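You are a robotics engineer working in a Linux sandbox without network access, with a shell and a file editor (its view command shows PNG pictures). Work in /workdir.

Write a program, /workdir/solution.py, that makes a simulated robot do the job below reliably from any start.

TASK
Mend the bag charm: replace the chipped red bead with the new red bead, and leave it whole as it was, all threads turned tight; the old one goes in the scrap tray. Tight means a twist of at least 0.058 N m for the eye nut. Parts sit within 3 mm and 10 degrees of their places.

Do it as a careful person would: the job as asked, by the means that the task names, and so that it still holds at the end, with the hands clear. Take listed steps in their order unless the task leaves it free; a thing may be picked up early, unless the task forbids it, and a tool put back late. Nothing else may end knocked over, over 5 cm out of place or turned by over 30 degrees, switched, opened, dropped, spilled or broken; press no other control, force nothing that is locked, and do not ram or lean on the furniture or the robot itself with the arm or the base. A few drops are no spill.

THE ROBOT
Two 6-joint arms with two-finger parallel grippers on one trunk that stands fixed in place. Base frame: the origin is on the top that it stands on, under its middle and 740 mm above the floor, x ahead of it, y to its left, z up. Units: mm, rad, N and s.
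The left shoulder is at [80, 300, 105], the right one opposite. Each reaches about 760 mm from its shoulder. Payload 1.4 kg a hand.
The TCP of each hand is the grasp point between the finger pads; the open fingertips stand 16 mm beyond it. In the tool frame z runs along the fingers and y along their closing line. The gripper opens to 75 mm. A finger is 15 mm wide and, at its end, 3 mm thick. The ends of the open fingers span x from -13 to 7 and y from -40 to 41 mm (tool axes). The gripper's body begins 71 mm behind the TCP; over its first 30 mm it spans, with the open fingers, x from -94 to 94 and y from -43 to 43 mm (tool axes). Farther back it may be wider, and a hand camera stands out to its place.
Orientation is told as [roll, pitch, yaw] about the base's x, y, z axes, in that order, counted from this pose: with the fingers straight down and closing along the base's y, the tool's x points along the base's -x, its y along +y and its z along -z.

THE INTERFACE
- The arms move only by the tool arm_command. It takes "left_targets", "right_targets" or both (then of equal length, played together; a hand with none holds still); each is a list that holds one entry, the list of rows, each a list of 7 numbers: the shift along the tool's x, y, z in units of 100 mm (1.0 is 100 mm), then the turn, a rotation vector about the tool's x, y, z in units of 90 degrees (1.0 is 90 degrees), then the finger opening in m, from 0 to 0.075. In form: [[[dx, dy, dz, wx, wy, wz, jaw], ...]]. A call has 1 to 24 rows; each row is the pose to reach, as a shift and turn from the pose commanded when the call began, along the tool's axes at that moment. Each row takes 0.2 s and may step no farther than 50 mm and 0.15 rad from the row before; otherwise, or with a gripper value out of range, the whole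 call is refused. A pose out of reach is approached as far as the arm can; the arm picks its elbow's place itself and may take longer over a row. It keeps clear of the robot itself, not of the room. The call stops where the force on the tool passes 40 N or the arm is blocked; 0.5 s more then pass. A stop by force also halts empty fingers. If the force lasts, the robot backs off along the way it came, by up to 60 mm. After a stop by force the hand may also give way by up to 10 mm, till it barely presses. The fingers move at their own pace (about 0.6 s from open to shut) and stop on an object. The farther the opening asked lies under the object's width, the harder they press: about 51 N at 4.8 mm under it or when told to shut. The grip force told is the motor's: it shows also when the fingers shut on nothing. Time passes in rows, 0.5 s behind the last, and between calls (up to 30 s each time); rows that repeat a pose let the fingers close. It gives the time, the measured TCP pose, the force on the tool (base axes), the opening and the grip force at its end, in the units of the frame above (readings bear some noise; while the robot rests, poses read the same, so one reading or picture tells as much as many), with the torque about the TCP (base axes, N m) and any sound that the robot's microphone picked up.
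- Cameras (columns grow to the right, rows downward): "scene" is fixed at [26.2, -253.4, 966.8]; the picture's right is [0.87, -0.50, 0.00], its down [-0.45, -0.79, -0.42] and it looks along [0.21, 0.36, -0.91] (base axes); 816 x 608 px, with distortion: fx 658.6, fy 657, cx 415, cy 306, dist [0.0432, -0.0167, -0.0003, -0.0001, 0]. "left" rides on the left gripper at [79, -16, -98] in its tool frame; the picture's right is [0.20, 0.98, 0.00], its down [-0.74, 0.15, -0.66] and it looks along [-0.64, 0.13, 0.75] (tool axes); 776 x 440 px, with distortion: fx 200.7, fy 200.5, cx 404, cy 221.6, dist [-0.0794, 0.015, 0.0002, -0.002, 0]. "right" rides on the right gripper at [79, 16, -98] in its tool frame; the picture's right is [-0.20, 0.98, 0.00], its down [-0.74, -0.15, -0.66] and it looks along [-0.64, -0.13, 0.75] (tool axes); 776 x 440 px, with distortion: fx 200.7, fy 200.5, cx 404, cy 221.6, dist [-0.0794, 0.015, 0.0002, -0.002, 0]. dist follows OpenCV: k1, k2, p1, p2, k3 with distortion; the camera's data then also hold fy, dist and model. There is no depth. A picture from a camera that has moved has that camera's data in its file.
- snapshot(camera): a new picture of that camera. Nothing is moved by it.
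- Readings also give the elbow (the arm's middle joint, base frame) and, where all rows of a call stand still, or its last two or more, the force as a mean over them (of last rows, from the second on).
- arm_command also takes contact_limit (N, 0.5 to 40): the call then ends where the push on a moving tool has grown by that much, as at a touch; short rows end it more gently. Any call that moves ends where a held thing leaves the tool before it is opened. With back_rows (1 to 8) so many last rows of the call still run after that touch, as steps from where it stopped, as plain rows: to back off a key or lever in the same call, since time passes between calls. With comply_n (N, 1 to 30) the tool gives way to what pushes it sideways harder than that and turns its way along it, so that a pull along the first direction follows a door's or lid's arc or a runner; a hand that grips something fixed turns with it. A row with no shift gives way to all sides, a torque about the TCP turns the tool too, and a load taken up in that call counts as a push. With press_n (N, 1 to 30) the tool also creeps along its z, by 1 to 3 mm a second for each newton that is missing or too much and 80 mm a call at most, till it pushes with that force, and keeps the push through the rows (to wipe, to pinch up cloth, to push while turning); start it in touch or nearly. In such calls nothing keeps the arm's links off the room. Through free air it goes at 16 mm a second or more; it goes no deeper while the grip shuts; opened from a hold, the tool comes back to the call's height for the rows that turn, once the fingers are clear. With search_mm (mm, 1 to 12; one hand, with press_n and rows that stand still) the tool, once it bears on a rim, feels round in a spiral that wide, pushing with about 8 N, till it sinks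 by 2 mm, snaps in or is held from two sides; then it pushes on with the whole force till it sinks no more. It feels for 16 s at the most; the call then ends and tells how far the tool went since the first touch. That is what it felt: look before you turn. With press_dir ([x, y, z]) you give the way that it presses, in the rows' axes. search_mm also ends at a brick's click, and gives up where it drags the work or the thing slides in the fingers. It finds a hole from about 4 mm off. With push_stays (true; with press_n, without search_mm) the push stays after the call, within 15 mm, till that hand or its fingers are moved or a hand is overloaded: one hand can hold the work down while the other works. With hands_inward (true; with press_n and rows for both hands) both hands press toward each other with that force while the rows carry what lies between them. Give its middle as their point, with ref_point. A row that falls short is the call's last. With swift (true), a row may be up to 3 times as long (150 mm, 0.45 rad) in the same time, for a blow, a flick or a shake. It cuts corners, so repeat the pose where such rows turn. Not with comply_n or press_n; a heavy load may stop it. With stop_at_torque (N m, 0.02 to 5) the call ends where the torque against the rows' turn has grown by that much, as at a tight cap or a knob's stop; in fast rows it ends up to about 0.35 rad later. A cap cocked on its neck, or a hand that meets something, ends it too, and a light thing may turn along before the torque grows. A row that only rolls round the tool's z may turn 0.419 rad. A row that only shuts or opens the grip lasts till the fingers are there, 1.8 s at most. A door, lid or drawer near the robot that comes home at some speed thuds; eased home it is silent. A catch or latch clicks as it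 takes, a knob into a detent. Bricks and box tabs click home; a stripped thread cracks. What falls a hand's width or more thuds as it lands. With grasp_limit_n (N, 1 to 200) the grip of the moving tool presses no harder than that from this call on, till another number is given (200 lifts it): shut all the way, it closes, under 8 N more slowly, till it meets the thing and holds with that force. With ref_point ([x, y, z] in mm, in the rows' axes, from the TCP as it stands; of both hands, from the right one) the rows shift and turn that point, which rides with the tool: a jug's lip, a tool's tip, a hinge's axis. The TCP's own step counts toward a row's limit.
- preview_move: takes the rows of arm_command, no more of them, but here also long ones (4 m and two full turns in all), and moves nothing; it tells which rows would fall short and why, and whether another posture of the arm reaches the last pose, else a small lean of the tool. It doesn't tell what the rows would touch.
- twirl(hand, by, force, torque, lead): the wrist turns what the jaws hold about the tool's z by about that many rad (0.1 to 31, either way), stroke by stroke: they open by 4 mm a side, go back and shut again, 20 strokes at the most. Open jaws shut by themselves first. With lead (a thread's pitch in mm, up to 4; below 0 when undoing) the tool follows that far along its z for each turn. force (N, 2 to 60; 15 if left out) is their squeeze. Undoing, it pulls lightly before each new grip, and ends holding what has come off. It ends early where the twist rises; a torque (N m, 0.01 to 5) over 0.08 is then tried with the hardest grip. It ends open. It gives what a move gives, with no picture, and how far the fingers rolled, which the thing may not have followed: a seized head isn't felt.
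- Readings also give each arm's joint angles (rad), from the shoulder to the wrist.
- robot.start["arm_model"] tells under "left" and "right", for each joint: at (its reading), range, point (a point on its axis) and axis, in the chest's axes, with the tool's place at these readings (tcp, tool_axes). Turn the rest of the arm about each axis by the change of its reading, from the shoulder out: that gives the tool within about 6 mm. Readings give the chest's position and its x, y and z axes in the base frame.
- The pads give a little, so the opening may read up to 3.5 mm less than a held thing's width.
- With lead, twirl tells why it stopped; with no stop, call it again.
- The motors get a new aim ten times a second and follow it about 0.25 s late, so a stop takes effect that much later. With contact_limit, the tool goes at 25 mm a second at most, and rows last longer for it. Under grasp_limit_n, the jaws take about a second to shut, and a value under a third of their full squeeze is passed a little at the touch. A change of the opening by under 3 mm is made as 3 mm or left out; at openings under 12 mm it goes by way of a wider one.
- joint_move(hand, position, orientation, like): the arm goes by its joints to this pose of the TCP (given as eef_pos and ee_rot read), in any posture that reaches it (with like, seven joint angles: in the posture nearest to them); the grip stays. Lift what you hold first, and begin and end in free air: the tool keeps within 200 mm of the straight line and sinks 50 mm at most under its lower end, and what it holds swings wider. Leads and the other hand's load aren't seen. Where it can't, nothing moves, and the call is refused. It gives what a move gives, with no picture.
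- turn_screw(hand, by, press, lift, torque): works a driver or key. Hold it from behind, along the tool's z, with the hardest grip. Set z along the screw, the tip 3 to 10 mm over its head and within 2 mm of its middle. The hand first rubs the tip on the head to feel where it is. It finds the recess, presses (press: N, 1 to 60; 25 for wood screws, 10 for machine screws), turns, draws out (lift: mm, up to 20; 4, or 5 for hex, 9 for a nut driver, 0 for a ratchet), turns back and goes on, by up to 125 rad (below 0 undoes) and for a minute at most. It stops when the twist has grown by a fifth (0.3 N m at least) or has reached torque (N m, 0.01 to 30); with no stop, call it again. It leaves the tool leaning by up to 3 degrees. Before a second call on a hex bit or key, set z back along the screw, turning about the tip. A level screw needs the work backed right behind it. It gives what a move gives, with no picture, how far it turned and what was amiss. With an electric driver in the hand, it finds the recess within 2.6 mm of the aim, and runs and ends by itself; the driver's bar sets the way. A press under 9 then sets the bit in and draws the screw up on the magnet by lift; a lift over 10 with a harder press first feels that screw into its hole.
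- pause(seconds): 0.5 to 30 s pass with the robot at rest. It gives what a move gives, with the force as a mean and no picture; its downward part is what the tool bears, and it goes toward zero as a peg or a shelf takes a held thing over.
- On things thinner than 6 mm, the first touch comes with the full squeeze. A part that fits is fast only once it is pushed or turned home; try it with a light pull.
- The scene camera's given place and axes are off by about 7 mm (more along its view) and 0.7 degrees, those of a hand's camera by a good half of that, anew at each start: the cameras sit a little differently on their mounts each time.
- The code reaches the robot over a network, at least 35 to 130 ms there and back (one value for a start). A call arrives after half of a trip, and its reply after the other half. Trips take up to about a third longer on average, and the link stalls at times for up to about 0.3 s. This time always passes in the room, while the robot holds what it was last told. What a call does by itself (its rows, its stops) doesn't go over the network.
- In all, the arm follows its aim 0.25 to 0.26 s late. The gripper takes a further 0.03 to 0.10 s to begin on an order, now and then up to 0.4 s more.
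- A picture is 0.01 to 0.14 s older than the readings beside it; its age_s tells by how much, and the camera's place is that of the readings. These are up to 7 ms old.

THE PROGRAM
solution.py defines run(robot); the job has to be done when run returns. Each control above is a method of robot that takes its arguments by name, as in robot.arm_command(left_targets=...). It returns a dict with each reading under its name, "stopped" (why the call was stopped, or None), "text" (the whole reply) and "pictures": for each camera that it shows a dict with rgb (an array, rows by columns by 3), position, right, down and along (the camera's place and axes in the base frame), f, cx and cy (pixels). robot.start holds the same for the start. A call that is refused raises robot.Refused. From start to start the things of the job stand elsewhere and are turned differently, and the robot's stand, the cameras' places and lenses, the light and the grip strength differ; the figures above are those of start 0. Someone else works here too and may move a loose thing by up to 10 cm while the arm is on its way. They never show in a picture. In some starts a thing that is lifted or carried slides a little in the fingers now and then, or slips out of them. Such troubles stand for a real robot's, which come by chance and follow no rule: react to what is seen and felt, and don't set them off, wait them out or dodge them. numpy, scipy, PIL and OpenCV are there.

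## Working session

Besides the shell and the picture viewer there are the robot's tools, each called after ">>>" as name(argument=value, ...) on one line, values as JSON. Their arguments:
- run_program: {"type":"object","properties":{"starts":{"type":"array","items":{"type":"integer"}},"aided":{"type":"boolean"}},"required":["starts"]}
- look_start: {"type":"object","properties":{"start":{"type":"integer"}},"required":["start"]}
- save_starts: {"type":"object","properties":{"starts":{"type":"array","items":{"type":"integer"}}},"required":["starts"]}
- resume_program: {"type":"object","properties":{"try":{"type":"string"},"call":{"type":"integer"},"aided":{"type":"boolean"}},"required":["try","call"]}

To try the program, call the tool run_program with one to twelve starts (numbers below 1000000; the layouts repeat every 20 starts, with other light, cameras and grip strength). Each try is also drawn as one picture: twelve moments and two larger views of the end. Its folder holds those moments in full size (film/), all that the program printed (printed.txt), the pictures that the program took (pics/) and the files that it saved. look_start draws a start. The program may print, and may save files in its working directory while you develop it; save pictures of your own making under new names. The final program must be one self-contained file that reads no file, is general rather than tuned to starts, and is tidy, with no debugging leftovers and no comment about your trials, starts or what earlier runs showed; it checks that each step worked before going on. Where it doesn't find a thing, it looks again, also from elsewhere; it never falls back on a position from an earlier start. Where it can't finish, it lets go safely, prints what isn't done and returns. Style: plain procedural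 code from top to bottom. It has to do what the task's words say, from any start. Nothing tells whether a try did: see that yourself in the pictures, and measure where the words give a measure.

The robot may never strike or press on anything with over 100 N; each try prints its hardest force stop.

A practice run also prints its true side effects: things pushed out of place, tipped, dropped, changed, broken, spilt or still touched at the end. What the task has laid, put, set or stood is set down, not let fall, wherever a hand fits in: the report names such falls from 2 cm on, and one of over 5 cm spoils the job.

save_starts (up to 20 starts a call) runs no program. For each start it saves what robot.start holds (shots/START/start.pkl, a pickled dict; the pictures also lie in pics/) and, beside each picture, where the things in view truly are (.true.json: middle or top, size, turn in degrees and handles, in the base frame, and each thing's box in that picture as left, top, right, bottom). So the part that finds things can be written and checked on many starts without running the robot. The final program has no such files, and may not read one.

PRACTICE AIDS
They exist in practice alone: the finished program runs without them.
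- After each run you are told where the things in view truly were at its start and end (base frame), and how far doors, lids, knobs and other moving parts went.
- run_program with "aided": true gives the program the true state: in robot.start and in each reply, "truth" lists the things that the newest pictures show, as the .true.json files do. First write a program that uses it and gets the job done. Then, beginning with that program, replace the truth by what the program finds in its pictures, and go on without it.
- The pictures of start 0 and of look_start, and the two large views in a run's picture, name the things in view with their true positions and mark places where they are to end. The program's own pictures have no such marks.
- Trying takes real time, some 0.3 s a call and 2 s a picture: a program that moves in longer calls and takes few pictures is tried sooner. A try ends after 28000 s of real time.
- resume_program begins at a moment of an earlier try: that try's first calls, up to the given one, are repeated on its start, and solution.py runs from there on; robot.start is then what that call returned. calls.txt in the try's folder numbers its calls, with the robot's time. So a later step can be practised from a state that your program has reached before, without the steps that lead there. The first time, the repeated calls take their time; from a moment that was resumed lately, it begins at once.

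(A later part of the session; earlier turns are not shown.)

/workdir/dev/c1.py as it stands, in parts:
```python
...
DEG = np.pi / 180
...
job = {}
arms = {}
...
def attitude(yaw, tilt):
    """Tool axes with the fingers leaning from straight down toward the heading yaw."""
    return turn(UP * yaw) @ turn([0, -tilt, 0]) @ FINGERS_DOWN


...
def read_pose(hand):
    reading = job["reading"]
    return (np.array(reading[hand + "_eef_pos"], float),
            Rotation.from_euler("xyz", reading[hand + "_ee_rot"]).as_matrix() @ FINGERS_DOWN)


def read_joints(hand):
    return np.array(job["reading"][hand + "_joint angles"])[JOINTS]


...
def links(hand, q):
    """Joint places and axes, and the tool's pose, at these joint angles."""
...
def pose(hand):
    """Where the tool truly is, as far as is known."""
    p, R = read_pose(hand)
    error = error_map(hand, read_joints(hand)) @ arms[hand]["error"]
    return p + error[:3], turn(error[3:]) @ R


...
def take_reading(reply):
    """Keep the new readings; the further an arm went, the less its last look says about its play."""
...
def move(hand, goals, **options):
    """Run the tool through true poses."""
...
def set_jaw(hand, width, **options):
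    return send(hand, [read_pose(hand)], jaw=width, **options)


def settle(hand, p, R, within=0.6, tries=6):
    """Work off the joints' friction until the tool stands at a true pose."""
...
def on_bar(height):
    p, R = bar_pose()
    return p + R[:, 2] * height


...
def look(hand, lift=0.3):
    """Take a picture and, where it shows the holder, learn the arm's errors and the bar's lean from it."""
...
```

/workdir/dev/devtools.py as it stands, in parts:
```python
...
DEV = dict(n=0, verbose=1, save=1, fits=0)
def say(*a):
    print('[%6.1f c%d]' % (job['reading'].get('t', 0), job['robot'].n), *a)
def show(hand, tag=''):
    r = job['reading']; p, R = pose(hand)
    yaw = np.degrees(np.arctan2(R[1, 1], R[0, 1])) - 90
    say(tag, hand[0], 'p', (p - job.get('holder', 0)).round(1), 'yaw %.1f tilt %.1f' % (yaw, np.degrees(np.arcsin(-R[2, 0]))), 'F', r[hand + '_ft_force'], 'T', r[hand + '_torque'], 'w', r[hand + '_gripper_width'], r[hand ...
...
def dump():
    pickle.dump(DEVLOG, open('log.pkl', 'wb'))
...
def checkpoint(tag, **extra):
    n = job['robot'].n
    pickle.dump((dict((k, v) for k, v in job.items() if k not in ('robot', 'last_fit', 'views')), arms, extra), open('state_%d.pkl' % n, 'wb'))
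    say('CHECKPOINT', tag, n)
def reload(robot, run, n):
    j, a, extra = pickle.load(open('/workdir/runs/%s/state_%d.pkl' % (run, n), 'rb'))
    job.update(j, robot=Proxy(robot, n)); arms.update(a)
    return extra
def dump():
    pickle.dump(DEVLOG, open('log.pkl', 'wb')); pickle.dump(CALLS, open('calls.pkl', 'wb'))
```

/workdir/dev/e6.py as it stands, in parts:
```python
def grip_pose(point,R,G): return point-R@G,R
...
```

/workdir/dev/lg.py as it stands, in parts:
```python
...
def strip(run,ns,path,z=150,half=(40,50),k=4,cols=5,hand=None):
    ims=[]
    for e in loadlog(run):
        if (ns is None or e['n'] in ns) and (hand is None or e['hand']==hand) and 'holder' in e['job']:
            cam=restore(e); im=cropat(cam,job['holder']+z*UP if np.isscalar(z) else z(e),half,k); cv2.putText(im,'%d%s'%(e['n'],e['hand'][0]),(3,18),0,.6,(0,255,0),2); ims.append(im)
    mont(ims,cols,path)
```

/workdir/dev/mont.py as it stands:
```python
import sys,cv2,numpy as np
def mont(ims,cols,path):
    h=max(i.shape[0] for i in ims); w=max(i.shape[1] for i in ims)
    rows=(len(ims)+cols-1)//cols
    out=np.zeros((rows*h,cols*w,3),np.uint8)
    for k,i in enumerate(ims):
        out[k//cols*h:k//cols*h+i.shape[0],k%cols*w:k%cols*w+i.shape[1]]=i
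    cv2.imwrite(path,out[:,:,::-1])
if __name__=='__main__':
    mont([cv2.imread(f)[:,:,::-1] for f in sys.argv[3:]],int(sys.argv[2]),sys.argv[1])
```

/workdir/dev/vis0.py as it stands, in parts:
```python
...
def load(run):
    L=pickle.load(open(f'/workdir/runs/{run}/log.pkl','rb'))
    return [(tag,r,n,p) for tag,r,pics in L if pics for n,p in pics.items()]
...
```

```bash
cd /workdir/dev; cut -c1-170 ../runs/009_start3/printed.txt | head -90; python3 -c "
from lg import *
strip('009_start3',None,'/tmp/a.png',z=152,half=(34,42),k=3,cols=8,hand='left')
strip('009_start3',None,'/tmp/b.png',z=150,half=(30,45),k=5,cols=6,hand='right')
"
```

```text
0.02 [[ 0.   0.   0.   0.   0.   0.   0.   0.1]
 [ 0.  -0.1 -0.1 -0.1 -0.1 -0.2 -0.2 -0.2]
 [ 0.   0.   0.   0.1  0.1  0.1  0.1  0.2]]
0.2 [[ 0.  -0.4 -0.4 -0.5 -0.2  0.2 -0.3 -0.1]
 [ 0.  -0.4 -0.4 -0.5 -0.2 -0.1 -0.3 -0.1]
 [ 0.   0.   0.   0.   0.  -0.5 -0.3 -0.3]]
[  23.3 c26] FIT look right [-0.99 -0.35 -1.03  0.11  0.76  0.69 -0.16 -0.1   0.02] (126, 128) 0.91
[  23.3 c26]  r p [   3. -152.  152.] yaw 31.5 tilt 29.1 F [0.4, -0.7, 0.1] T [-0.04, 0.08, 0.06] w 75.0 0.1 
[  25.6 c28] FIT look left [ 0.86 -0.63 -0.28  0.46 -0.57  0.08  0.04 -0.12 -0.06] (136, 138) 0.88
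[  27.0 c31] CHECKPOINT stroke 0 z 157.60 31
[[1.8, 0.4, -0.3], [0.9, -0.4, -0.3]]
[  30.9 c33] shut l p [ -0.1   3.3 170.1] yaw -88.1 tilt 20.2 F [0.7, 0.5, 0.6] T [-0.01, -0.03, -0.04] w 3.0 21.6 
[  33.9 c34] turned l p [ -2.4   0.4 170.4] yaw 1.8 tilt 20.1 F [-2.6, 4.4, 0.6] T [-0.02, 0.0, -0.08] w 3.0 22.0 
[  38.5 c37] CHECKPOINT stroke 1 z 157.45 37
[[-1.7, 0.2, 0.7], [-1.0, -0.0, 0.7]]
[  41.1 c39] shut l p [ -1.7   3.1 170.3] yaw -88.3 tilt 20.2 F [-1.2, 0.2, -0.9] T [-0.03, -0.02, -0.01] w 18.6 18.6 
[  44.1 c40] turned l p [ -2.9   0.3 170.7] yaw 1.6 tilt 20.0 F [-0.2, 0.8, 1.3] T [-0.02, -0.01, -0.07] w 18.6 19.2 
[  48.8 c43] CHECKPOINT stroke 2 z 157.56 43
[[-1.1, 0.4, -0.3]]
[  51.7 c44] shut l p [ -1.    2.1 169.1] yaw -88.0 tilt 19.6 F [0.1, -0.6, 0.3] T [-0.02, 0.03, 0.01] w 3.0 22.4 
[  54.7 c45] turned l p [ -2.9   0.3 169.6] yaw 1.8 tilt 20.1 F [-3.3, 3.3, -1.4] T [-0.04, 0.01, -0.07] w 3.0 21.9 
[  59.4 c48] CHECKPOINT stroke 3 z 157.39 48
[[-1.7, -0.4, 0.5], [-0.7, 0.0, -0.2]]
[  62.0 c50] shut l p [ -0.1   3.7 169. ] yaw -88.1 tilt 19.9 F [-1.7, 0.3, -1.0] T [0.01, -0.02, 0.03] w 18.6 19.4 
[  65.0 c51] turned l p [ -2.1   0.1 169.4] yaw 1.7 tilt 19.5 F [-2.1, 4.1, 0.6] T [-0.07, -0.04, -0.09] w 18.6 18.8 
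[  69.7 c55] CHECKPOINT stroke 4 z 157.75 55
[[-1.4, -1.0, -1.2], [-0.5, -0.9, 0.5]]
[  73.6 c57] shut l p [ -0.9   2.  170. ] yaw -88.2 tilt 19.5 F [-1.4, 1.5, 0.7] T [-0.04, -0.04, -0.04] w 3.0 23.4 
[  76.6 c58] turned l p [ -2.6   0.4 170.3] yaw 1.8 tilt 20.1 F [-1.9, 4.7, -0.9] T [-0.09, 0.0, -0.05] w 3.0 22.9 
[  81.2 c61] CHECKPOINT stroke 5 z 157.81 61
[[-0.6, -0.7, -0.2]]
[  83.0 c62] shut l p [ -1.5   2.3 170.2] yaw -88.0 tilt 20.0 F [-0.2, -0.1, -0.1] T [-0.01, 0.01, -0.02] w 18.6 19.0 
[  86.2 c63] turned l p [ -2.3  -0.4 170.4] yaw 1.7 tilt 20.3 F [0.5, 2.4, 0.0] T [-0.09, 0.01, -0.08] w 18.6 18.9 
[  90.8 c66] CHECKPOINT stroke 6 z 157.95 66
[  94.5 c68] shut l p [ -0.    2.8 169.6] yaw -88.4 tilt 20.1 F [-1.4, 1.1, -0.4] T [-0.02, 0.01, 0.04] w 3.0 22.2 
[  97.5 c69] turned l p [ -2.6  -0.7 170.1] yaw 1.9 tilt 20.3 F [-1.4, 3.6, 0.8] T [-0.01, -0.02, -0.04] w 3.2 22.2 
[ 102.1 c72] CHECKPOINT stroke 7 z 158.26 72
[ 104.7 c74] shut l p [  0.    2.6 170.7] yaw -88.3 tilt 20.2 F [1.2, -0.7, 1.2] T [0.04, 0.02, -0.01] w 18.6 18.5 
[ 107.7 c75] turned l p [ -2.6   0.4 170.7] yaw 1.7 tilt 19.8 F [-1.7, 4.4, -0.1] T [0.0, 0.01, -0.07] w 18.6 18.7 
[ 112.3 c79] CHECKPOINT stroke 8 z 158.20 79
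[ 115.4 c80] shut l p [ -0.8   2.  170.1] yaw -88.0 tilt 20.0 F [-0.5, -0.7, -0.8] T [-0.01, 0.02, 0.05] w 3.0 22.5 
[ 118.4 c81] turned l p [ -1.7   0.8 170.4] yaw 2.0 tilt 20.1 F [-1.0, 0.9, 0.9] T [-0.05, -0.03, -0.06] w 3.0 22.4 
[ 123.0 c84] CHECKPOINT stroke 9 z 158.26 84
[ 125.6 c86] shut l p [  0.    3.4 170.3] yaw -88.2 tilt 19.9 F [-0.6, 0.6, 0.5] T [-0.02, -0.02, 0.02] w 18.6 19.1 
[ 128.6 c87] turned l p [ -3.9   0.2 170.6] yaw 1.7 tilt 19.9 F [0.7, 0.3, -0.7] T [-0.01, 0.05, -0.1] w 18.6 18.4 
[ 133.2 c90] CHECKPOINT stroke 10 z 158.59 90
[ 136.2 c91] shut l p [  0.1   2.5 170.7] yaw -88.0 tilt 20.1 F [-1.0, 0.6, 0.0] T [-0.01, -0.03, 0.03] w 3.0 22.5 
[ 139.4 c92] turned l p [ -1.7  -1.  170.9] yaw 1.7 tilt 20.4 F [-1.8, 4.8, 0.1] T [-0.09, -0.05, -0.08] w 3.0 22.5 
[ 144.0 c95] CHECKPOINT stroke 11 z 158.52 95
[ 146.7 c97] shut l p [ -0.8   3.1 171.2] yaw -88.2 tilt 20.1 F [-0.6, 0.2, 0.2] T [-0.02, -0.01, 0.0] w 18.6 18.6 
[ 149.7 c98] turned l p [ -2.1   0.1 171.8] yaw 1.8 tilt 20.0 F [-0.6, 2.0, -0.1] T [-0.03, -0.01, -0.1] w 18.6 18.6 
[ 154.4 c102] CHECKPOINT stroke 12 z 158.77 102
[ 157.7 c103] shut l p [ -1.5   2.9 170.2] yaw -88.2 tilt 19.8 F [-0.5, -0.1, -0.1] T [-0.02, 0.02, 0.0] w 3.2 21.7 
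[ 160.7 c104] turned l p [ -2.6   0.2 170.6] yaw 1.7 tilt 20.0 F [-0.6, 2.4, 0.3] T [-0.04, -0.02, -0.11] w 3.2 22.2 
[ 165.3 c107] CHECKPOINT stroke 13 z 158.68 107
[ 167.9 c109] shut l p [ -0.7   2.7 171.4] yaw -88.1 tilt 20.1 F [-0.8, 0.6, -0.4] T [-0.01, 0.0, 0.03] w 18.6 19.0 
[ 170.9 c110] turned l p [ -1.9  -0.  171.4] yaw 1.6 tilt 20.0 F [-2.6, 4.7, 0.2] T [-0.02, -0.03, -0.1] w 18.6 18.9 
[ 175.5 c113] CHECKPOINT stroke 14 z 158.69 113
[ 179.3 c115] shut l p [ -0.8   3.  170.5] yaw -88.3 tilt 20.2 F [-1.3, -0.4, -0.1] T [0.04, -0.01, 0.03] w 3.0 22.2 
[ 182.3 c116] turned l p [ -1.8  -1.5 171.1] yaw 1.8 tilt 20.1 F [1.1, -1.8, 0.1] T [0.01, -0.05, -0.03] w 3.0 22.0 
[ 186.9 c119] CHECKPOINT stroke 15 z 159.00 119
[ 189.7 c121] shut l p [ -0.6   3.  171.3] yaw -88.1 tilt 20.1 F [-2.4, 0.7, -0.6] T [-0.02, 0.0, 0.03] w 18.6 18.8 
[ 192.7 c122] turned l p [ -3.1  -0.4 171.6] yaw 1.4 tilt 20.2 F [-1.3, 3.4, -0.5] T [-0.03, -0.01, -0.07] w 18.6 18.8 
[ 197.3 c126] CHECKPOINT stroke 16 z 159.17 126
[ 201.2 c128] shut l p [ -0.4   2.2 171.1] yaw -88.4 tilt 20.0 F [-0.9, 0.5, -0.7] T [0.01, 0.03, -0.01] w 3.0 22.2 
[ 204.2 c129] turned l p [ -1.4   0.6 171.4] yaw 1.9 tilt 20.1 F [-1.1, 3.4, -0.6] T [-0.06, -0.04, -0.08] w 3.0 21.6 
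[ 208.8 c132] CHECKPOINT stroke 17 z 159.10 132
[ 211.4 c134] shut l p [ -0.7   3.6 171.5] yaw -87.7 tilt 20.0 F [-2.0, 0.4, -0.1] T [-0.02, -0.03, 0.0] w 18.6 19.4 
[ 214.4 c135] turned l p [ -2.8  -1.1 171.4] yaw 1.6 tilt 19.8 F [-1.6, 4.1, 0.9] T [-0.06, -0.02, -0.08] w 18.6 18.6 
[ 219.2 c138] CHECKPOINT stroke 18 z 159.28 138
[ 222.2 c139] shut l p [ -0.9   1.9 170.6] yaw -87.8 tilt 19.7 F [0.2, -0.5, 0.4] T [0.03, 0.0, -0.03] w 3.2 21.7 
[ 225.2 c140] turned l p [ -2.2   0.2 171. ] yaw 1.8 tilt 20.0 F [-1.6, 4.2, -4.0] T [-0.01, -0.07, -0.06] w 3.2 22.5 
[ 229.8 c143] CHECKPOINT stroke 19 z 159.35 143
[ 232.4 c145] shut l p [ -0.7   3.3 171.5] yaw -88.1 tilt 20.0 F [-2.2, 0.4, -0.1] T [-0.02, -0.02, 0.01] w 18.6 19.4 
[ 235.4 c146] turned l p [ -3.   -0.5 172.2] yaw 2.0 tilt 19.9 F [-1.6, 3.6, -0.2] T [-0.05, -0.01, -0.07] w 18.6 18.9 
[ 240.0 c150] CHECKPOINT stroke 20 z 159.43 150
[ 243.9 c152] shut l p [ -0.8   2.6 171.1] yaw -88.1 tilt 19.9 F [0.4, -0.3, -0.1] T [0.01, 0.02, 0.02] w 3.0 22.3 
[ 247.0 c153] turned l p [ -2.4  -0.1 171.9] yaw 1.7 tilt 20.2 F [2.6, -0.9, -0.1] T [-0.04, 0.03, -0.07] w 3.0 22.9 
[ 251.8 c156] CHECKPOINT stroke 21 z 159.23 156
[ 254.9 c158] shut l p [ -0.2   3.1 172.2] yaw -88.4 tilt 20.0 F [0.2, 0.1, 1.8] T [0.04, 0.02, 0.01] w 18.6 19.3 
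[ 257.9 c159] turned l p [ -2.7   0.4 172.4] yaw 1.8 tilt 19.9 F [-1.2, 2.4, 0.3] T [0.01, 0.0, -0.11] w 18.6 18.8 
[ 262.5 c162] CHECKPOINT stroke 22 z 159.47 162
[ 266.2 c164] shut l p [ -0.8   3.1 171.5] yaw -88.4 tilt 20.0 F [-1.5, 0.8, 0.3] T [-0.01, 0.0, 0.02] w 3.2 22.7 
[ 269.2 c165] turned l p [ -2.8   0.1 172. ] yaw 1.7 tilt 20.3 F [-0.2, 2.6, 0.3] T [-0.03, 0.0, -0.07] w 3.2 22.4 
[ 273.8 c168] CHECKPOINT stroke 23 z 159.92 168
[ 276.4 c170] shut l p [  0.1   3.4 171.8] yaw -88.2 tilt 20.3 F [-0.5, -1.8, -0.6] T [0.01, -0.04, 0.03] w 18.6 18.6 
[ 279.4 c171] turned l p [ -2.4  -0.1 172. ] yaw 1.7 tilt 20.0 F [-1.2, 2.9, 0.3] T [-0.04, -0.02, -0.07] w 18.6 18.6 
[ 284.0 c175] CHECKPOINT stroke 24 z 159.66 175
[ 287.2 c176] shut l p [ -0.6   2.6 171.6] yaw -87.8 tilt 19.5 F [-0.5, 1.3, -0.2] T [-0.01, 0.03, 0.01] w 3.2 21.8 
[ 290.2 c177] turned l p [ -3.3   1.  172.2] yaw 1.9 tilt 19.9 F [-0.6, 2.3, -0.4] T [-0.04, 0.01, -0.05] w 3.2 22.7 
```

View /tmp/a.png

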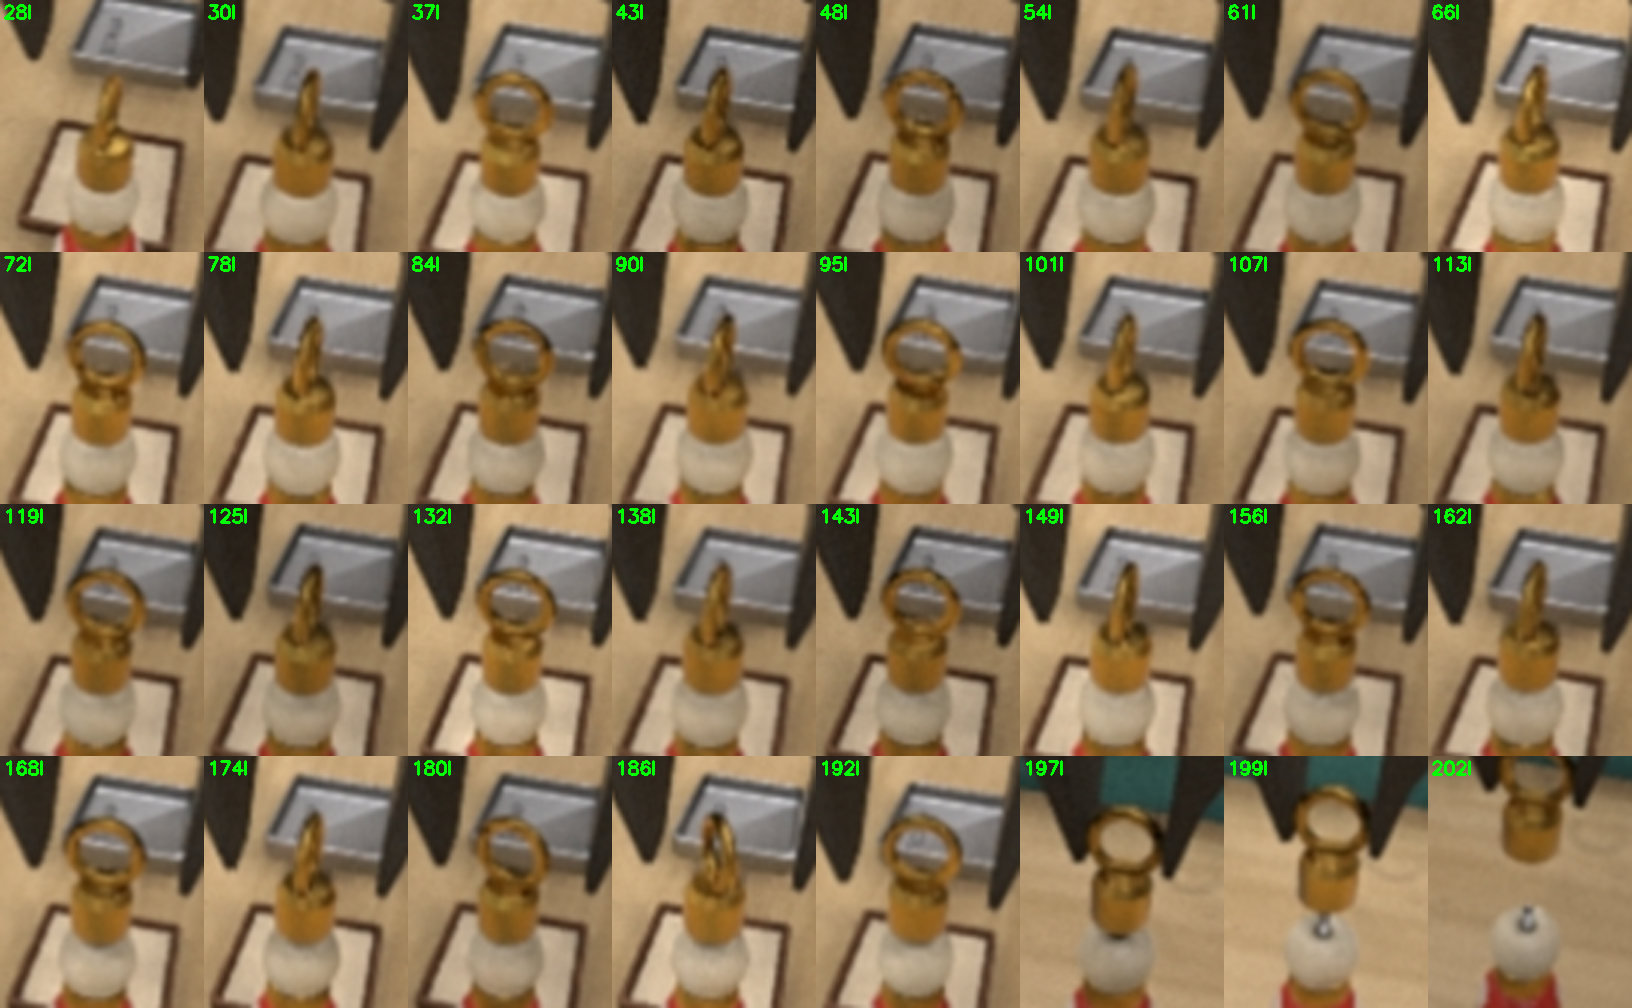

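View /tmp/b.png

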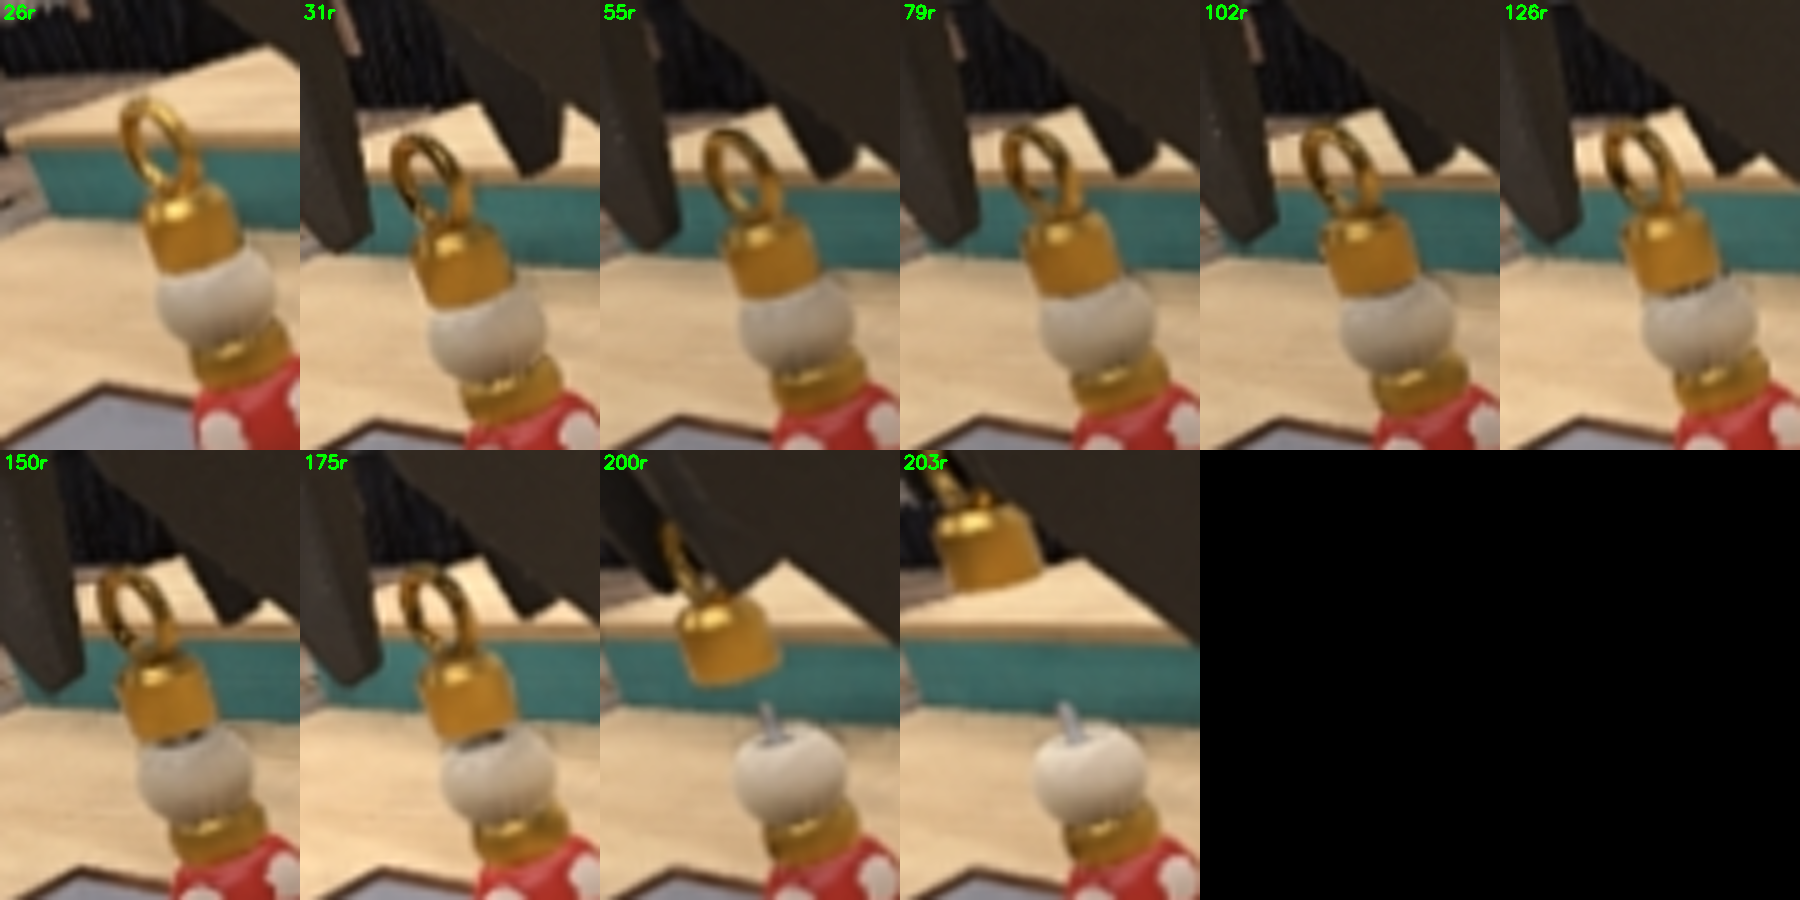

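```bash
cd /workdir/dev; sed -n '1,/^def run/p' e6.py | head -n -1 > e6h.py; cat > e7.py <<'EOF'
def tq(h,n=8):
    T=[]
    for i in range(n):
        r=job['robot'].pause(seconds=0.5); take_reading(r); T.append(r[h+'_torque'])
        x=[l for l in r['text'].split('\n') if not l.startswith(('t:','left','right','chest'))]
        if x: say(x)
    return np.mean(T,0)
def run(robot):
  try:
    x=reload(robot,'009_start3',43); z=x['z']
    h='left'; C=job['holder']; T=20*DEG; G=np.array([1,0,12.5]); y0=2*DEG
    DEV['verbose']=0
    def at(a): return grip_pose(on_bar(z),attitude(y0-a*DEG,T),G)
    move(h,[at(a) for a in (60,30,0)]); look(h); settle(h,*at(0),within=1.2,tries=3)
    set_jaw(h,0,grasp_limit_n=20); show(h,'shut')
    move(h,[at(a) for a in range(15,91,15)],pace=40); show(h,'turned'); print(tq(h))
    set_jaw(h,33); move(h,[at(a) for a in (60,30,0)]); look(h); settle(h,*at(0),within=1.2,tries=3)
    set_jaw(h,0,grasp_limit_n=200); show(h,'shut')
    move(h,[at(a) for a in range(15,46,15)],pace=40); show(h,'turned')
    checkpoint('before tight',z=z)
    np.set_printoptions(precision=3)
    for a in range(50,165,5):
        move(h,[at(a)],pace=10); t=tq(h); p,R=pose(h); r=job['reading']
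        say(a,'yaw %.1f'%(np.degrees(np.arctan2(R[1,1],R[0,1]))-90),t,'tool z %.3f'%(t@R[:,2]),r['left_ft_force'],r['left_gripper_width'],r['left_gripper_force'])
  finally:
    dump()
EOF
cat c1.py devtools.py e6h.py e7.py > ../solution.py
```

```text
(no output)
```

>>> resume_program(try="009_start3", call=43)

```text
start 3: the program ran to its end; ended at 303 s after 225 calls; force stops 0; side effects: charm eye is still touched; picture: runs/010_start3/film.png
truly, at the start (base frame, mm): wooden bead middle [255.0, 100.0, 50.0], turned -90.0 degrees; turquoise bead middle [255.0, 100.0, 69.0], turned -90.0 degrees; brass spacer bead middle [255.0, 100.0, 83.0], turned -90.0 degrees; red bead middle [273.0, -17.0, 16.0], turned -89.0 degrees; brass spacer bead middle [255.0, 100.0, 115.0], turned -90.0 degrees; cream bead middle [255.0, 100.0, 128.0], turned -90.0 degrees; eye nut middle [255.0, 100.0, 152.0], turned -90.0 degrees; chipped red bead middle [255.0, 100.0, 99.0], turned -90.0 degrees; charm scrap top [280.0, -160.0, 4.0], turned -90.0 degrees; bead sorting tray middle [285.0, 295.0, 5.0], turned -90.0 degrees; scrap tray middle [280.0, -160.0, 9.0], turned -90.0 degrees; charm bar middle [255.0, 100.0, 80.0], turned -90.0 degrees; leaflet middle [627.0, 100.0, 203.0], turned -90.0 degrees; new bead tray middle [273.0, -17.0, 5.0], turned -89.0 degrees
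truly, at the end (base frame, mm): wooden bead middle [255.0, 100.0, 50.0], turned -93.0 degrees; turquoise bead middle [255.0, 100.0, 69.0], turned -95.0 degrees; brass spacer bead middle [255.0, 100.0, 83.0], turned -96.0 degrees; red bead middle [273.0, -17.0, 16.0], turned -89.0 degrees; brass spacer bead middle [255.0, 101.0, 115.0], turned -98.0 degrees; cream bead middle [255.0, 101.0, 128.0], turned -99.0 degrees; eye nut middle [254.0, 101.0, 152.0], turned -145.0 degrees; chipped red bead middle [255.0, 101.0, 99.0], turned -97.0 degrees; charm scrap top [280.0, -160.0, 4.0], turned -90.0 degrees; charm bar middle [255.0, 101.0, 80.0], turned -93.0 degrees; new bead tray middle [273.0, -17.0, 5.0], turned -89.0 degrees; scrap tray middle [280.0, -160.0, 9.0], turned -90.0 degrees; bead sorting tray middle [285.0, 295.0, 5.0], turned -90.0 degrees; leaflet middle [627.0, 100.0, 203.0], turned -90.0 degrees
, -0.6, 0.1] 2.9 52.1
[ 134.2 c115] 75 yaw -72.9 [-0.041 -0.074  0.066] tool z -0.042 [-0.9, -1.3, -0.5] 2.9 51.7
[ 144.2 c124] 80 yaw -78.1 [-0.03  -0.094  0.076] tool z -0.043 [-0.5, 0.0, -0.2] 2.9 52.1
[ 154.1 c133] 85 yaw -82.7 [-0.018 -0.06   0.076] tool z -0.052 [-0.5, 0.4, 0.3] 2.9 51.9
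[ 164.2 c142] 90 yaw -88.0 [-0.014 -0.06   0.079] tool z -0.054 [-0.5, -1.2, -0.5] 2.9 52.1
[ 174.2 c151] 95 yaw -93.0 [-0.019 -0.041  0.068] tool z -0.049 [-1.3, 0.4, -0.6] 2.9 52.0
[ 184.1 c160] 100 yaw -98.0 [ 0.    -0.029  0.116] tool z -0.100 [0.9, -0.6, 0.0] 2.9 51.7
[ 194.0 c169] 105 yaw -102.9 [-0.016 -0.036  0.101] tool z -0.082 [-1.0, 0.8, 0.1] 2.9 51.3
[ 204.0 c178] 110 yaw -107.9 [ 0.013 -0.022  0.107] tool z -0.095 [-1.5, 0.0, -1.1] 2.9 51.8
[ 213.9 c187] 115 yaw -112.9 [ 0.025 -0.059  0.128] tool z -0.105 [-1.6, 0.1, 1.2] 2.9 52.2
[ 223.8 c196] 120 yaw -117.6 [-0.007 -0.018  0.105] tool z -0.092 [-1.8, 0.9, -0.2] 2.9 52.0
[ 233.8 c205] 125 yaw -123.0 [ 0.034 -0.029  0.143] tool z -0.132 [-1.1, 0.2, 0.1] 2.9 51.8
[ 243.7 c214] 130 yaw -128.3 [ 0.036 -0.019  0.152] tool z -0.146 [-2.9, 1.0, -0.1] 2.9 51.8
[ 253.7 c223] 135 yaw -132.7 [0.048 0.02  0.159] tool z -0.165 [-1.0, 0.2, -0.3] 2.9 52.3
[ 254.9 c224] TEXT ['left hand out of reach, approached as far as the arm can: row 3 (row 3: joint 4 at its end (1 is at the shoulder); short by 3.0 mm and 0.07 rad)']
[ 263.6 c232] 140 yaw -134.3 [0.071 0.035 0.15 ] tool z -0.166 [-2.3, 0.4, 0.2] 2.9 52.5
[ 264.8 c233] TEXT ['left hand out of reach, approached as far as the arm can: row 3 (row 3: joint 4 at its end (1 is at the shoulder); short by 3.0 mm and 0.052 rad)']
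[ 273.6 c241] 145 yaw -136.7 [0.06  0.021 0.153] tool z -0.163 [-2.0, 0.0, 0.6] 2.9 52.2
[ 274.8 c242] TEXT ['left hand out of reach, approached as far as the arm can: row 3 (row 3: joint 4 at its end (1 is at the shoulder); short by 4.0 mm and 0.07 rad)']
[ 283.6 c250] 150 yaw -138.8 [0.114 0.007 0.138] tool z -0.159 [-1.3, 0.9, 3.1] 2.9 51.9
[ 284.8 c251] TEXT ['left hand out of reach, approached as far as the arm can: row 3 (row 3: joint 4 at its end (1 is at the shoulder); short by 3.0 mm and 0.07 rad)']
[ 293.5 c259] 155 yaw -141.1 [0.109 0.07  0.153] tool z -0.187 [-0.5, 0.3, 4.0] 2.9 51.9
[ 294.7 c260] TEXT ['left hand out of reach, approached as far as the arm can: row 3 (row 3: joint 4 at its end (1 is at the shoulder); short by 3.0 mm and 0.052 rad)']
[ 303.4 c268] 160 yaw -143.4 [0.161 0.152 0.15 ] tool z -0.216 [0.0, 0.2, 8.2] 2.9 52.1
```

```bash
cd /workdir/dev; grep -v TEXT ../runs/010_start3/printed.txt | cut -c1-150 | head -20
```

```text
[  55.1 c47] shut l p [ -3.3  -0.2 169.5] yaw 2.4 tilt 19.9 F [1.0, 1.1, -0.1] T [0.03, -0.01, -0.04] w 18.6 18.9 
[  58.1 c48] turned l p [ -1.    2.9 169. ] yaw -87.7 tilt 19.8 F [-1.9, 0.9, 0.0] T [0.03, -0.05, 0.08] w 18.6 19.0 
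[-0.   -0.06  0.05]
[  72.7 c60] shut l p [ -2.3  -0.1 169.4] yaw 2.0 tilt 19.9 F [-1.7, 1.4, 0.2] T [-0.03, -0.02, -0.03] w 2.9 51.7 
[  74.4 c61] turned l p [ -2.4   1.9 169.1] yaw -42.6 tilt 20.2 F [1.7, -3.4, 3.0] T [0.09, 0.04, 0.13] w 2.9 51.9 
[  74.4 c61] CHECKPOINT before tight 61
[  84.4 c70] 50 yaw -47.8 [-0.03  -0.049  0.052] tool z -0.044 [-2.7, -0.2, 0.7] 2.9 51.7
[  94.3 c79] 55 yaw -53.3 [-0.055 -0.087  0.049] tool z -0.033 [-0.9, 0.0, 0.3] 2.9 51.8
[ 104.2 c88] 60 yaw -57.7 [-0.065 -0.055  0.056] tool z -0.049 [-1.6, 0.7, 0.6] 2.9 52.0
[ 114.2 c97] 65 yaw -62.9 [-0.016 -0.041  0.054] tool z -0.040 [1.1, -1.5, -0.1] 2.9 51.5
[ 124.2 c106] 70 yaw -68.4 [-0.061 -0.094  0.064] tool z -0.038 [-1.6, -0.6, 0.1] 2.9 52.1
[ 134.2 c115] 75 yaw -72.9 [-0.041 -0.074  0.066] tool z -0.042 [-0.9, -1.3, -0.5] 2.9 51.7
[ 144.2 c124] 80 yaw -78.1 [-0.03  -0.094  0.076] tool z -0.043 [-0.5, 0.0, -0.2] 2.9 52.1
[ 154.1 c133] 85 yaw -82.7 [-0.018 -0.06   0.076] tool z -0.052 [-0.5, 0.4, 0.3] 2.9 51.9
[ 164.2 c142] 90 yaw -88.0 [-0.014 -0.06   0.079] tool z -0.054 [-0.5, -1.2, -0.5] 2.9 52.1
[ 174.2 c151] 95 yaw -93.0 [-0.019 -0.041  0.068] tool z -0.049 [-1.3, 0.4, -0.6] 2.9 52.0
[ 184.1 c160] 100 yaw -98.0 [ 0.    -0.029  0.116] tool z -0.100 [0.9, -0.6, 0.0] 2.9 51.7
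[ 194.0 c169] 105 yaw -102.9 [-0.016 -0.036  0.101] tool z -0.082 [-1.0, 0.8, 0.1] 2.9 51.3
[ 204.0 c178] 110 yaw -107.9 [ 0.013 -0.022  0.107] tool z -0.095 [-1.5, 0.0, -1.1] 2.9 51.8
[ 213.9 c187] 115 yaw -112.9 [ 0.025 -0.059  0.128] tool z -0.105 [-1.6, 0.1, 1.2] 2.9 52.2
```

```bash
cd /workdir/dev; cat > t8.py <<'EOF'
from lg import *
np.set_printoptions(precision=3,suppress=True,linewidth=200)
j,a,_=pickle.load(open('../runs/008_start3/state_8.pkl','rb')); job.update(j); arms.update(a)
C=pickle.load(open('../runs/010_start3/calls.pkl','rb'))
pts,ax,tcp,tool=links('left',arms['left']['at']); print(tool.T@(pts[5]-tcp), tool.T@ax[5], tool.T@(pts[4]-tcp), tool.T@ax[4])
acc=[]
for n,name,kw,r in C:
    if name=='pause':
        job['reading']=r; q=read_joints('left'); pts,ax,tcp,tool=links('left',q)
        F=np.array(r['left_ft_force']); T=np.array(r['left_torque'])
        tau=np.cross(ax,tcp-pts)@F/1000+ax@T
        acc.append(np.r_[tau,tool.T@F,tool.T@T])
    elif acc:
        p,R=read_pose('left'); m=np.mean(acc,0); print(n,'%.0f'%(np.degrees(np.arctan2(R[1,1],R[0,1]))-90),m[:6],m[6:9].round(1),m[9:], np.std(acc,0)[[5,7,11]]); acc=[]
print(C[20][3]['text'])
EOF
python3 t8.py
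```

```text
[ -43.713    0.008 -130.817] [ 0.  0. -1.] [ -83.154   -0.298 -166.052] [-1.    -0.008 -0.   ]
57 -86 [ 0.12  -0.021  0.386  0.336 -0.043  0.091] [ 0.8 -1.4  0.2] [-0.071 -0.006 -0.028] [0.027 0.292 0.018]
71 -46 [ 0.274 -0.122  0.182  0.224 -0.165  0.096] [ 1.1 -1.2 -0.3] [-0.031 -0.057 -0.043] [0.032 0.469 0.022]
80 -52 [ 0.17  -0.156  0.044  0.082 -0.094  0.071] [ 0.6 -0.9 -0.2] [-0.048 -0.098 -0.033] [0.019 0.386 0.017]
89 -56 [ 0.203 -0.18   0.106  0.177 -0.144  0.098] [ 0.8 -1.1 -0.4] [-0.027 -0.086 -0.048] [0.035 0.51  0.023]
98 -61 [ 0.105  0.112 -0.344 -0.459 -0.066  0.042] [-1.7 -0.   0.8] [-0.045 -0.035 -0.04 ] [0.026 0.484 0.018]
107 -67 [ 0.305 -0.004  0.25   0.13  -0.177  0.105] [ 0.5 -1.5  0.5] [-0.079 -0.095 -0.037] [0.039 0.425 0.027]
116 -71 [ 0.087 -0.02   0.008 -0.054 -0.052  0.065] [-0.1 -0.5  0.3] [-0.075 -0.064 -0.042] [0.028 0.467 0.02 ]
125 -77 [ 0.102 -0.046 -0.009 -0.053 -0.045  0.068] [-0.2 -0.6  0.3] [-0.104 -0.053 -0.042] [0.037 0.653 0.022]
134 -81 [-0.004 -0.135  0.085  0.145  0.004  0.083] [ 0.5 -0.7 -0.3] [-0.079 -0.028 -0.052] [0.039 0.561 0.02 ]
143 -86 [ 0.116  0.022 -0.038 -0.108 -0.071  0.069] [-0.6 -0.3  0.5] [-0.082 -0.02  -0.054] [0.038 0.349 0.034]
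152 -92 [ 0.186 -0.039  0.223  0.201 -0.119  0.106] [ 0.1 -1.3  0.3] [-0.062 -0.019 -0.049] [0.017 0.399 0.015]
161 -96 [ 0.133 -0.037 -0.16  -0.136 -0.119  0.107] [-1.  -0.2  0.2] [-0.066 -0.    -0.1  ] [0.017 0.585 0.025]
170 -101 [ 0.065 -0.042  0.176  0.165 -0.067  0.125] [ 0.  -1.   0.2] [-0.07  -0.011 -0.082] [0.019 0.331 0.018]
179 -106 [ 0.188 -0.017  0.335  0.32  -0.131  0.167] [-0.2 -1.6  0.4] [-0.053  0.016 -0.096] [0.035 0.569 0.022]
188 -112 [ 0.175 -0.043  0.442  0.425 -0.097  0.196] [-0.1 -2.1  0.5] [-0.086  0.041 -0.106] [0.031 0.478 0.02 ]
197 -116 [ 0.108 -0.029  0.317  0.305 -0.104  0.155] [-0.2 -1.4  0.4] [-0.053 -0.002 -0.092] [0.017 0.414 0.011]
206 -122 [ 0.02  -0.045  0.235  0.261 -0.041  0.183] [-0.3 -1.1  0.2] [-0.055  0.04  -0.133] [0.033 0.267 0.026]
215 -127 [ 0.183 -0.045  0.425  0.448 -0.148  0.228] [-0.8 -1.9  0.6] [-0.046  0.036 -0.147] [0.041 0.776 0.009]
224 -131 [-0.059  0.118  0.133  0.061 -0.038  0.168] [-0.2 -0.1  0.4] [-0.011  0.018 -0.166] [0.043 0.725 0.032]
233 -133 [-0.167 -0.131  0.012  0.202  0.031  0.19 ] [-0.2 -0.5 -0.6] [ 0.019  0.025 -0.167] [0.048 1.331 0.025]
242 -135 [-0.079 -0.108  0.367  0.496 -0.007  0.241] [-0.3 -1.8 -0.1] [ 0.003  0.024 -0.163] [0.039 0.259 0.035]
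251 -138 [-0.007 -0.712 -0.411  0.344 -0.04   0.203] [-1.5 -1.  -2.5] [ 0.037  0.07  -0.16 ] [0.037 0.607 0.02 ]
260 -140 [-0.129 -1.193 -1.038  0.243 -0.057  0.202] [-1.8 -0.3 -4.8] [ 0.07   0.016 -0.187] [0.028 0.339 0.023]
t: 77.8
left_eef_pos: [255.3, 103.8, 168.1]
left_ee_rot: [-0.026, -0.346, -0.797]
left_ft_force: [-1.8, 0.3, -0.6]
left_mean force: [-1.41, 0.54, 0.15]
left_torque: [-0.01, -0.03, 0.08]
left_gripper_width: 2.9
left_gripper_force: 52.2
left_joint angles: [0.771, -0.12, 0.0, 1.765, 1.152, 1.536, -0.026]
left_elbow: [51.9, 308.1, 367.0]
right_eef_pos: [261.9, -61.1, 145.2]
right_ee_rot: [-0.04, -0.463, 0.56]
right_ft_force: [-0.9, 0.2, 0.7]
right_mean force: [-0.23, -0.57, 0.01]
right_torque: [-0.07, -0.02, -0.04]
right_gripper_width: 75.0
right_gripper_force: 0.1
right_joint angles: [0.929, -0.075, 0.0, 1.836, 0.96, 1.77, 0.335]
right_elbow: [60.1, -299.9, 368.0]
chest position: [-0.2, -0.0, 105.0]
chest axes: [[1.0, 0.0, 0.0], [0.0, 1.0, 0.0], [0.0, 0.0, 1.0]]
```

```bash
cd /workdir/dev; cat > e8.py <<'EOF'
def tq(h,n=6):
    T=[]
    for i in range(n):
        r=job['robot'].pause(seconds=0.5); take_reading(r); T.append(r[h+'_torque'])
        x=[l for l in r['text'].split('\n') if not l.startswith(('t:','left','right','chest'))]
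        if x: say(x)
    return np.mean(T,0)
def rep(h,tag):
    t=tq(h); p,R=pose(h); r=job['reading']
    say(tag,'yaw %.1f'%(np.degrees(np.arctan2(R[1,1],R[0,1]))-90),t,'tool z %.3f'%(t@R[:,2]),r['left_ft_force'],r['left_gripper_width'],r['left_gripper_force'])
def run(robot):
  try:
    x=reload(robot,'010_start3',61); z=x['z']
    h='left'; C=job['holder']; T=20*DEG; G=np.array([1,0,12.5]); y0=2*DEG
    DEV['verbose']=0
    def at(a): return grip_pose(on_bar(z),attitude(y0-a*DEG,T),G)
    np.set_printoptions(precision=3)
    for lim,st in ((0.03,3.5),(0.05,3.5),(0.07,3.5),(0.05,7)):
        move(h,[at(a) for a in np.arange(50,131,st)],pace=45,stop_at_torque=lim); rep(h,'lim %.2f step %.1f'%(lim,st))
        move(h,[at(a) for a in (90,70,50,38)],pace=30); rep(h,'back')
        move(h,[at(46)],pace=30)
    move(h,[at(a) for a in np.arange(50,121,7)],pace=45); rep(h,'120')
    set_jaw(h,33); move(h,[at(a) for a in (90,60,30)]); look(h); settle(h,*at(30),within=1.2,tries=3)
    set_jaw(h,0,grasp_limit_n=200); show(h,'shut')
    for a in range(35,125,10):
        move(h,[at(a)],pace=15); rep(h,a+90)
    set_jaw(h,33); move(h,[at(a) for a in (90,60,25)]); look(h); settle(h,*at(25),within=1.2,tries=3)
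    set_jaw(h,0,grasp_limit_n=200); show(h,'shut')
    for a in range(35,125,15):
        move(h,[at(a)],pace=15); rep(h,a+180)
  finally:
    dump()
EOF
cat c1.py devtools.py e6h.py e8.py > ../solution.py
```

```text
(no output)
```

>>> resume_program(try="010_start3", call=61)

```text
start 3: the program ran to its end; ended at 333 s after 182 calls; force stops 0; side effects: charm eye is still touched; picture: runs/011_start3/film.png
truly, at the start (base frame, mm): wooden bead middle [255.0, 100.0, 50.0], turned -90.0 degrees; turquoise bead middle [255.0, 100.0, 69.0], turned -90.0 degrees; brass spacer bead middle [255.0, 100.0, 83.0], turned -90.0 degrees; red bead middle [273.0, -17.0, 16.0], turned -89.0 degrees; brass spacer bead middle [255.0, 100.0, 115.0], turned -90.0 degrees; cream bead middle [255.0, 100.0, 128.0], turned -90.0 degrees; eye nut middle [255.0, 100.0, 152.0], turned -90.0 degrees; chipped red bead middle [255.0, 100.0, 99.0], turned -90.0 degrees; charm scrap top [280.0, -160.0, 4.0], turned -90.0 degrees; bead sorting tray middle [285.0, 295.0, 5.0], turned -90.0 degrees; scrap tray middle [280.0, -160.0, 9.0], turned -90.0 degrees; charm bar middle [255.0, 100.0, 80.0], turned -90.0 degrees; leaflet middle [627.0, 100.0, 203.0], turned -90.0 degrees; new bead tray middle [273.0, -17.0, 5.0], turned -89.0 degrees
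truly, at the end (base frame, mm): wooden bead middle [255.0, 100.0, 50.0], turned -92.0 degrees; turquoise bead middle [256.0, 101.0, 69.0], turned -94.0 degrees; brass spacer bead middle [256.0, 101.0, 84.0], turned -95.0 degrees; red bead middle [273.0, -17.0, 16.0], turned -89.0 degrees; brass spacer bead middle [256.0, 102.0, 115.0], turned -96.0 degrees; cream bead middle [257.0, 102.0, 128.0], turned -97.0 degrees; eye nut middle [257.0, 103.0, 152.0], turned -109.0 degrees; chipped red bead middle [256.0, 101.0, 100.0], turned -95.0 degrees; charm scrap top [280.0, -160.0, 4.0], turned -90.0 degrees; charm bar middle [256.0, 101.0, 80.0], turned -92.0 degrees; new bead tray middle [273.0, -17.0, 5.0], turned -89.0 degrees; scrap tray middle [280.0, -160.0, 9.0], turned -90.0 degrees; bead sorting tray middle [285.0, 295.0, 5.0], turned -90.0 degrees; leaflet middle [627.0, 100.0, 203.0], turned -90.0 degrees
.043] tool z -0.035 [-0.1, -0.2, -0.5] 2.9 52.4
[ 134.3 c90] back yaw -36.5 [-0.062 -0.02  -0.048] tool z 0.033 [0.5, 0.6, 0.4] 2.9 51.9
[ 146.9 c92] TEXT ['stopped in row 24 (left hand): the torque grew by the amount asked; the commanded pose is now the measured one']
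[ 153.5 c98] lim 0.07 step 3.5 yaw -125.0 [ 0.025 -0.027  0.013] tool z -0.010 [1.5, -0.2, -0.2] 2.9 52.1
[ 164.1 c105] back yaw -36.5 [ 0.028 -0.002 -0.067] tool z 0.071 [1.1, -0.6, 0.1] 2.9 52.2
[ 172.3 c107] TEXT ['stopped in row 12 (left hand): the torque grew by the amount asked; the commanded pose is now the measured one']
[ 178.8 c113] lim 0.05 step 7.0 yaw -123.2 [ 0.002 -0.015  0.007] tool z -0.002 [0.8, -1.3, 0.3] 2.9 52.3
[ 189.2 c120] back yaw -36.2 [-0.015  0.008 -0.068] tool z 0.058 [0.9, -0.3, 0.2] 2.9 51.9
[ 199.7 c128] 120 yaw -117.6 [-0.    -0.022  0.12 ] tool z -0.106 [-1.5, -0.4, -0.3] 2.9 52.0
[ 206.3 c133] shut l p [ -3.1   1.8 170.1] yaw -27.7 tilt 20.0 F [-0.4, 0.2, 0.3] T [0.02, -0.01, 0.0] w 18.1 52.2 
[ 213.9 c140] 125 yaw -31.8 [0.017 0.063 0.122] tool z -0.121 [1.3, -1.1, 1.9] 18.1 52.1
[ 221.8 c147] 135 yaw -42.9 [0.03  0.055 0.16 ] tool z -0.156 [0.3, -2.0, 2.1] 18.1 52.1
[ 229.8 c154] 145 yaw -53.2 [-0.002 -0.033  0.155] tool z -0.137 [-1.0, 0.5, 0.2] 18.1 52.0
[ 237.8 c161] 155 yaw -62.8 [ 0.007 -0.025  0.173] tool z -0.154 [-0.1, -0.6, 1.5] 18.1 52.4
[ 245.7 c168] 165 yaw -73.1 [-0.023 -0.05   0.193] tool z -0.167 [-1.1, 0.8, 0.6] 18.1 52.3
[ 253.7 c175] 175 yaw -83.3 [ 0.002 -0.017  0.133] tool z -0.119 [-1.6, 1.6, 1.5] 17.8 51.4
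[ 261.6 c182] 185 yaw -94.3 [ 0.005 -0.035 -0.108] tool z 0.114 [-1.1, 0.8, 0.5] 15.8 51.9
[ 269.4 c189] 195 yaw -102.3 [-0.037 -0.012  0.047] tool z -0.037 [-0.7, -0.5, 0.4] 2.7 51.8
[ 277.3 c196] 205 yaw -112.6 [-0.075 -0.043  0.122] tool z -0.090 [-2.6, -0.7, 0.2] 2.7 51.6
[ 283.7 c201] shut l p [ -3.5   0.5 169.9] yaw -22.6 tilt 20.1 F [-1.6, 1.0, 0.2] T [-0.01, -0.03, 0.0] w 18.1 51.6 
[ 291.7 c208] 215 yaw -32.0 [-0.007  0.007  0.147] tool z -0.141 [0.4, -0.6, 1.4] 18.1 51.7
[ 300.0 c215] 230 yaw -47.9 [0.01  0.025 0.165] tool z -0.159 [0.4, -0.6, 0.6] 18.1 51.8
[ 308.2 c222] 245 yaw -62.7 [-0.008 -0.077  0.193] tool z -0.159 [-1.3, -0.3, -0.2] 18.1 51.7
[ 316.8 c229] 260 yaw -78.6 [-0.008 -0.037  0.1  ] tool z -0.082 [-2.5, 0.0, 0.6] 17.8 52.6
[ 324.9 c236] 275 yaw -94.0 [ 0.    -0.01   0.007] tool z -0.003 [-2.0, 0.0, 0.6] 2.6 51.9
[ 333.1 c243] 290 yaw -107.3 [-0.048  0.003  0.133] tool z -0.121 [-2.2, 0.4, -0.5] 2.6 51.9
```

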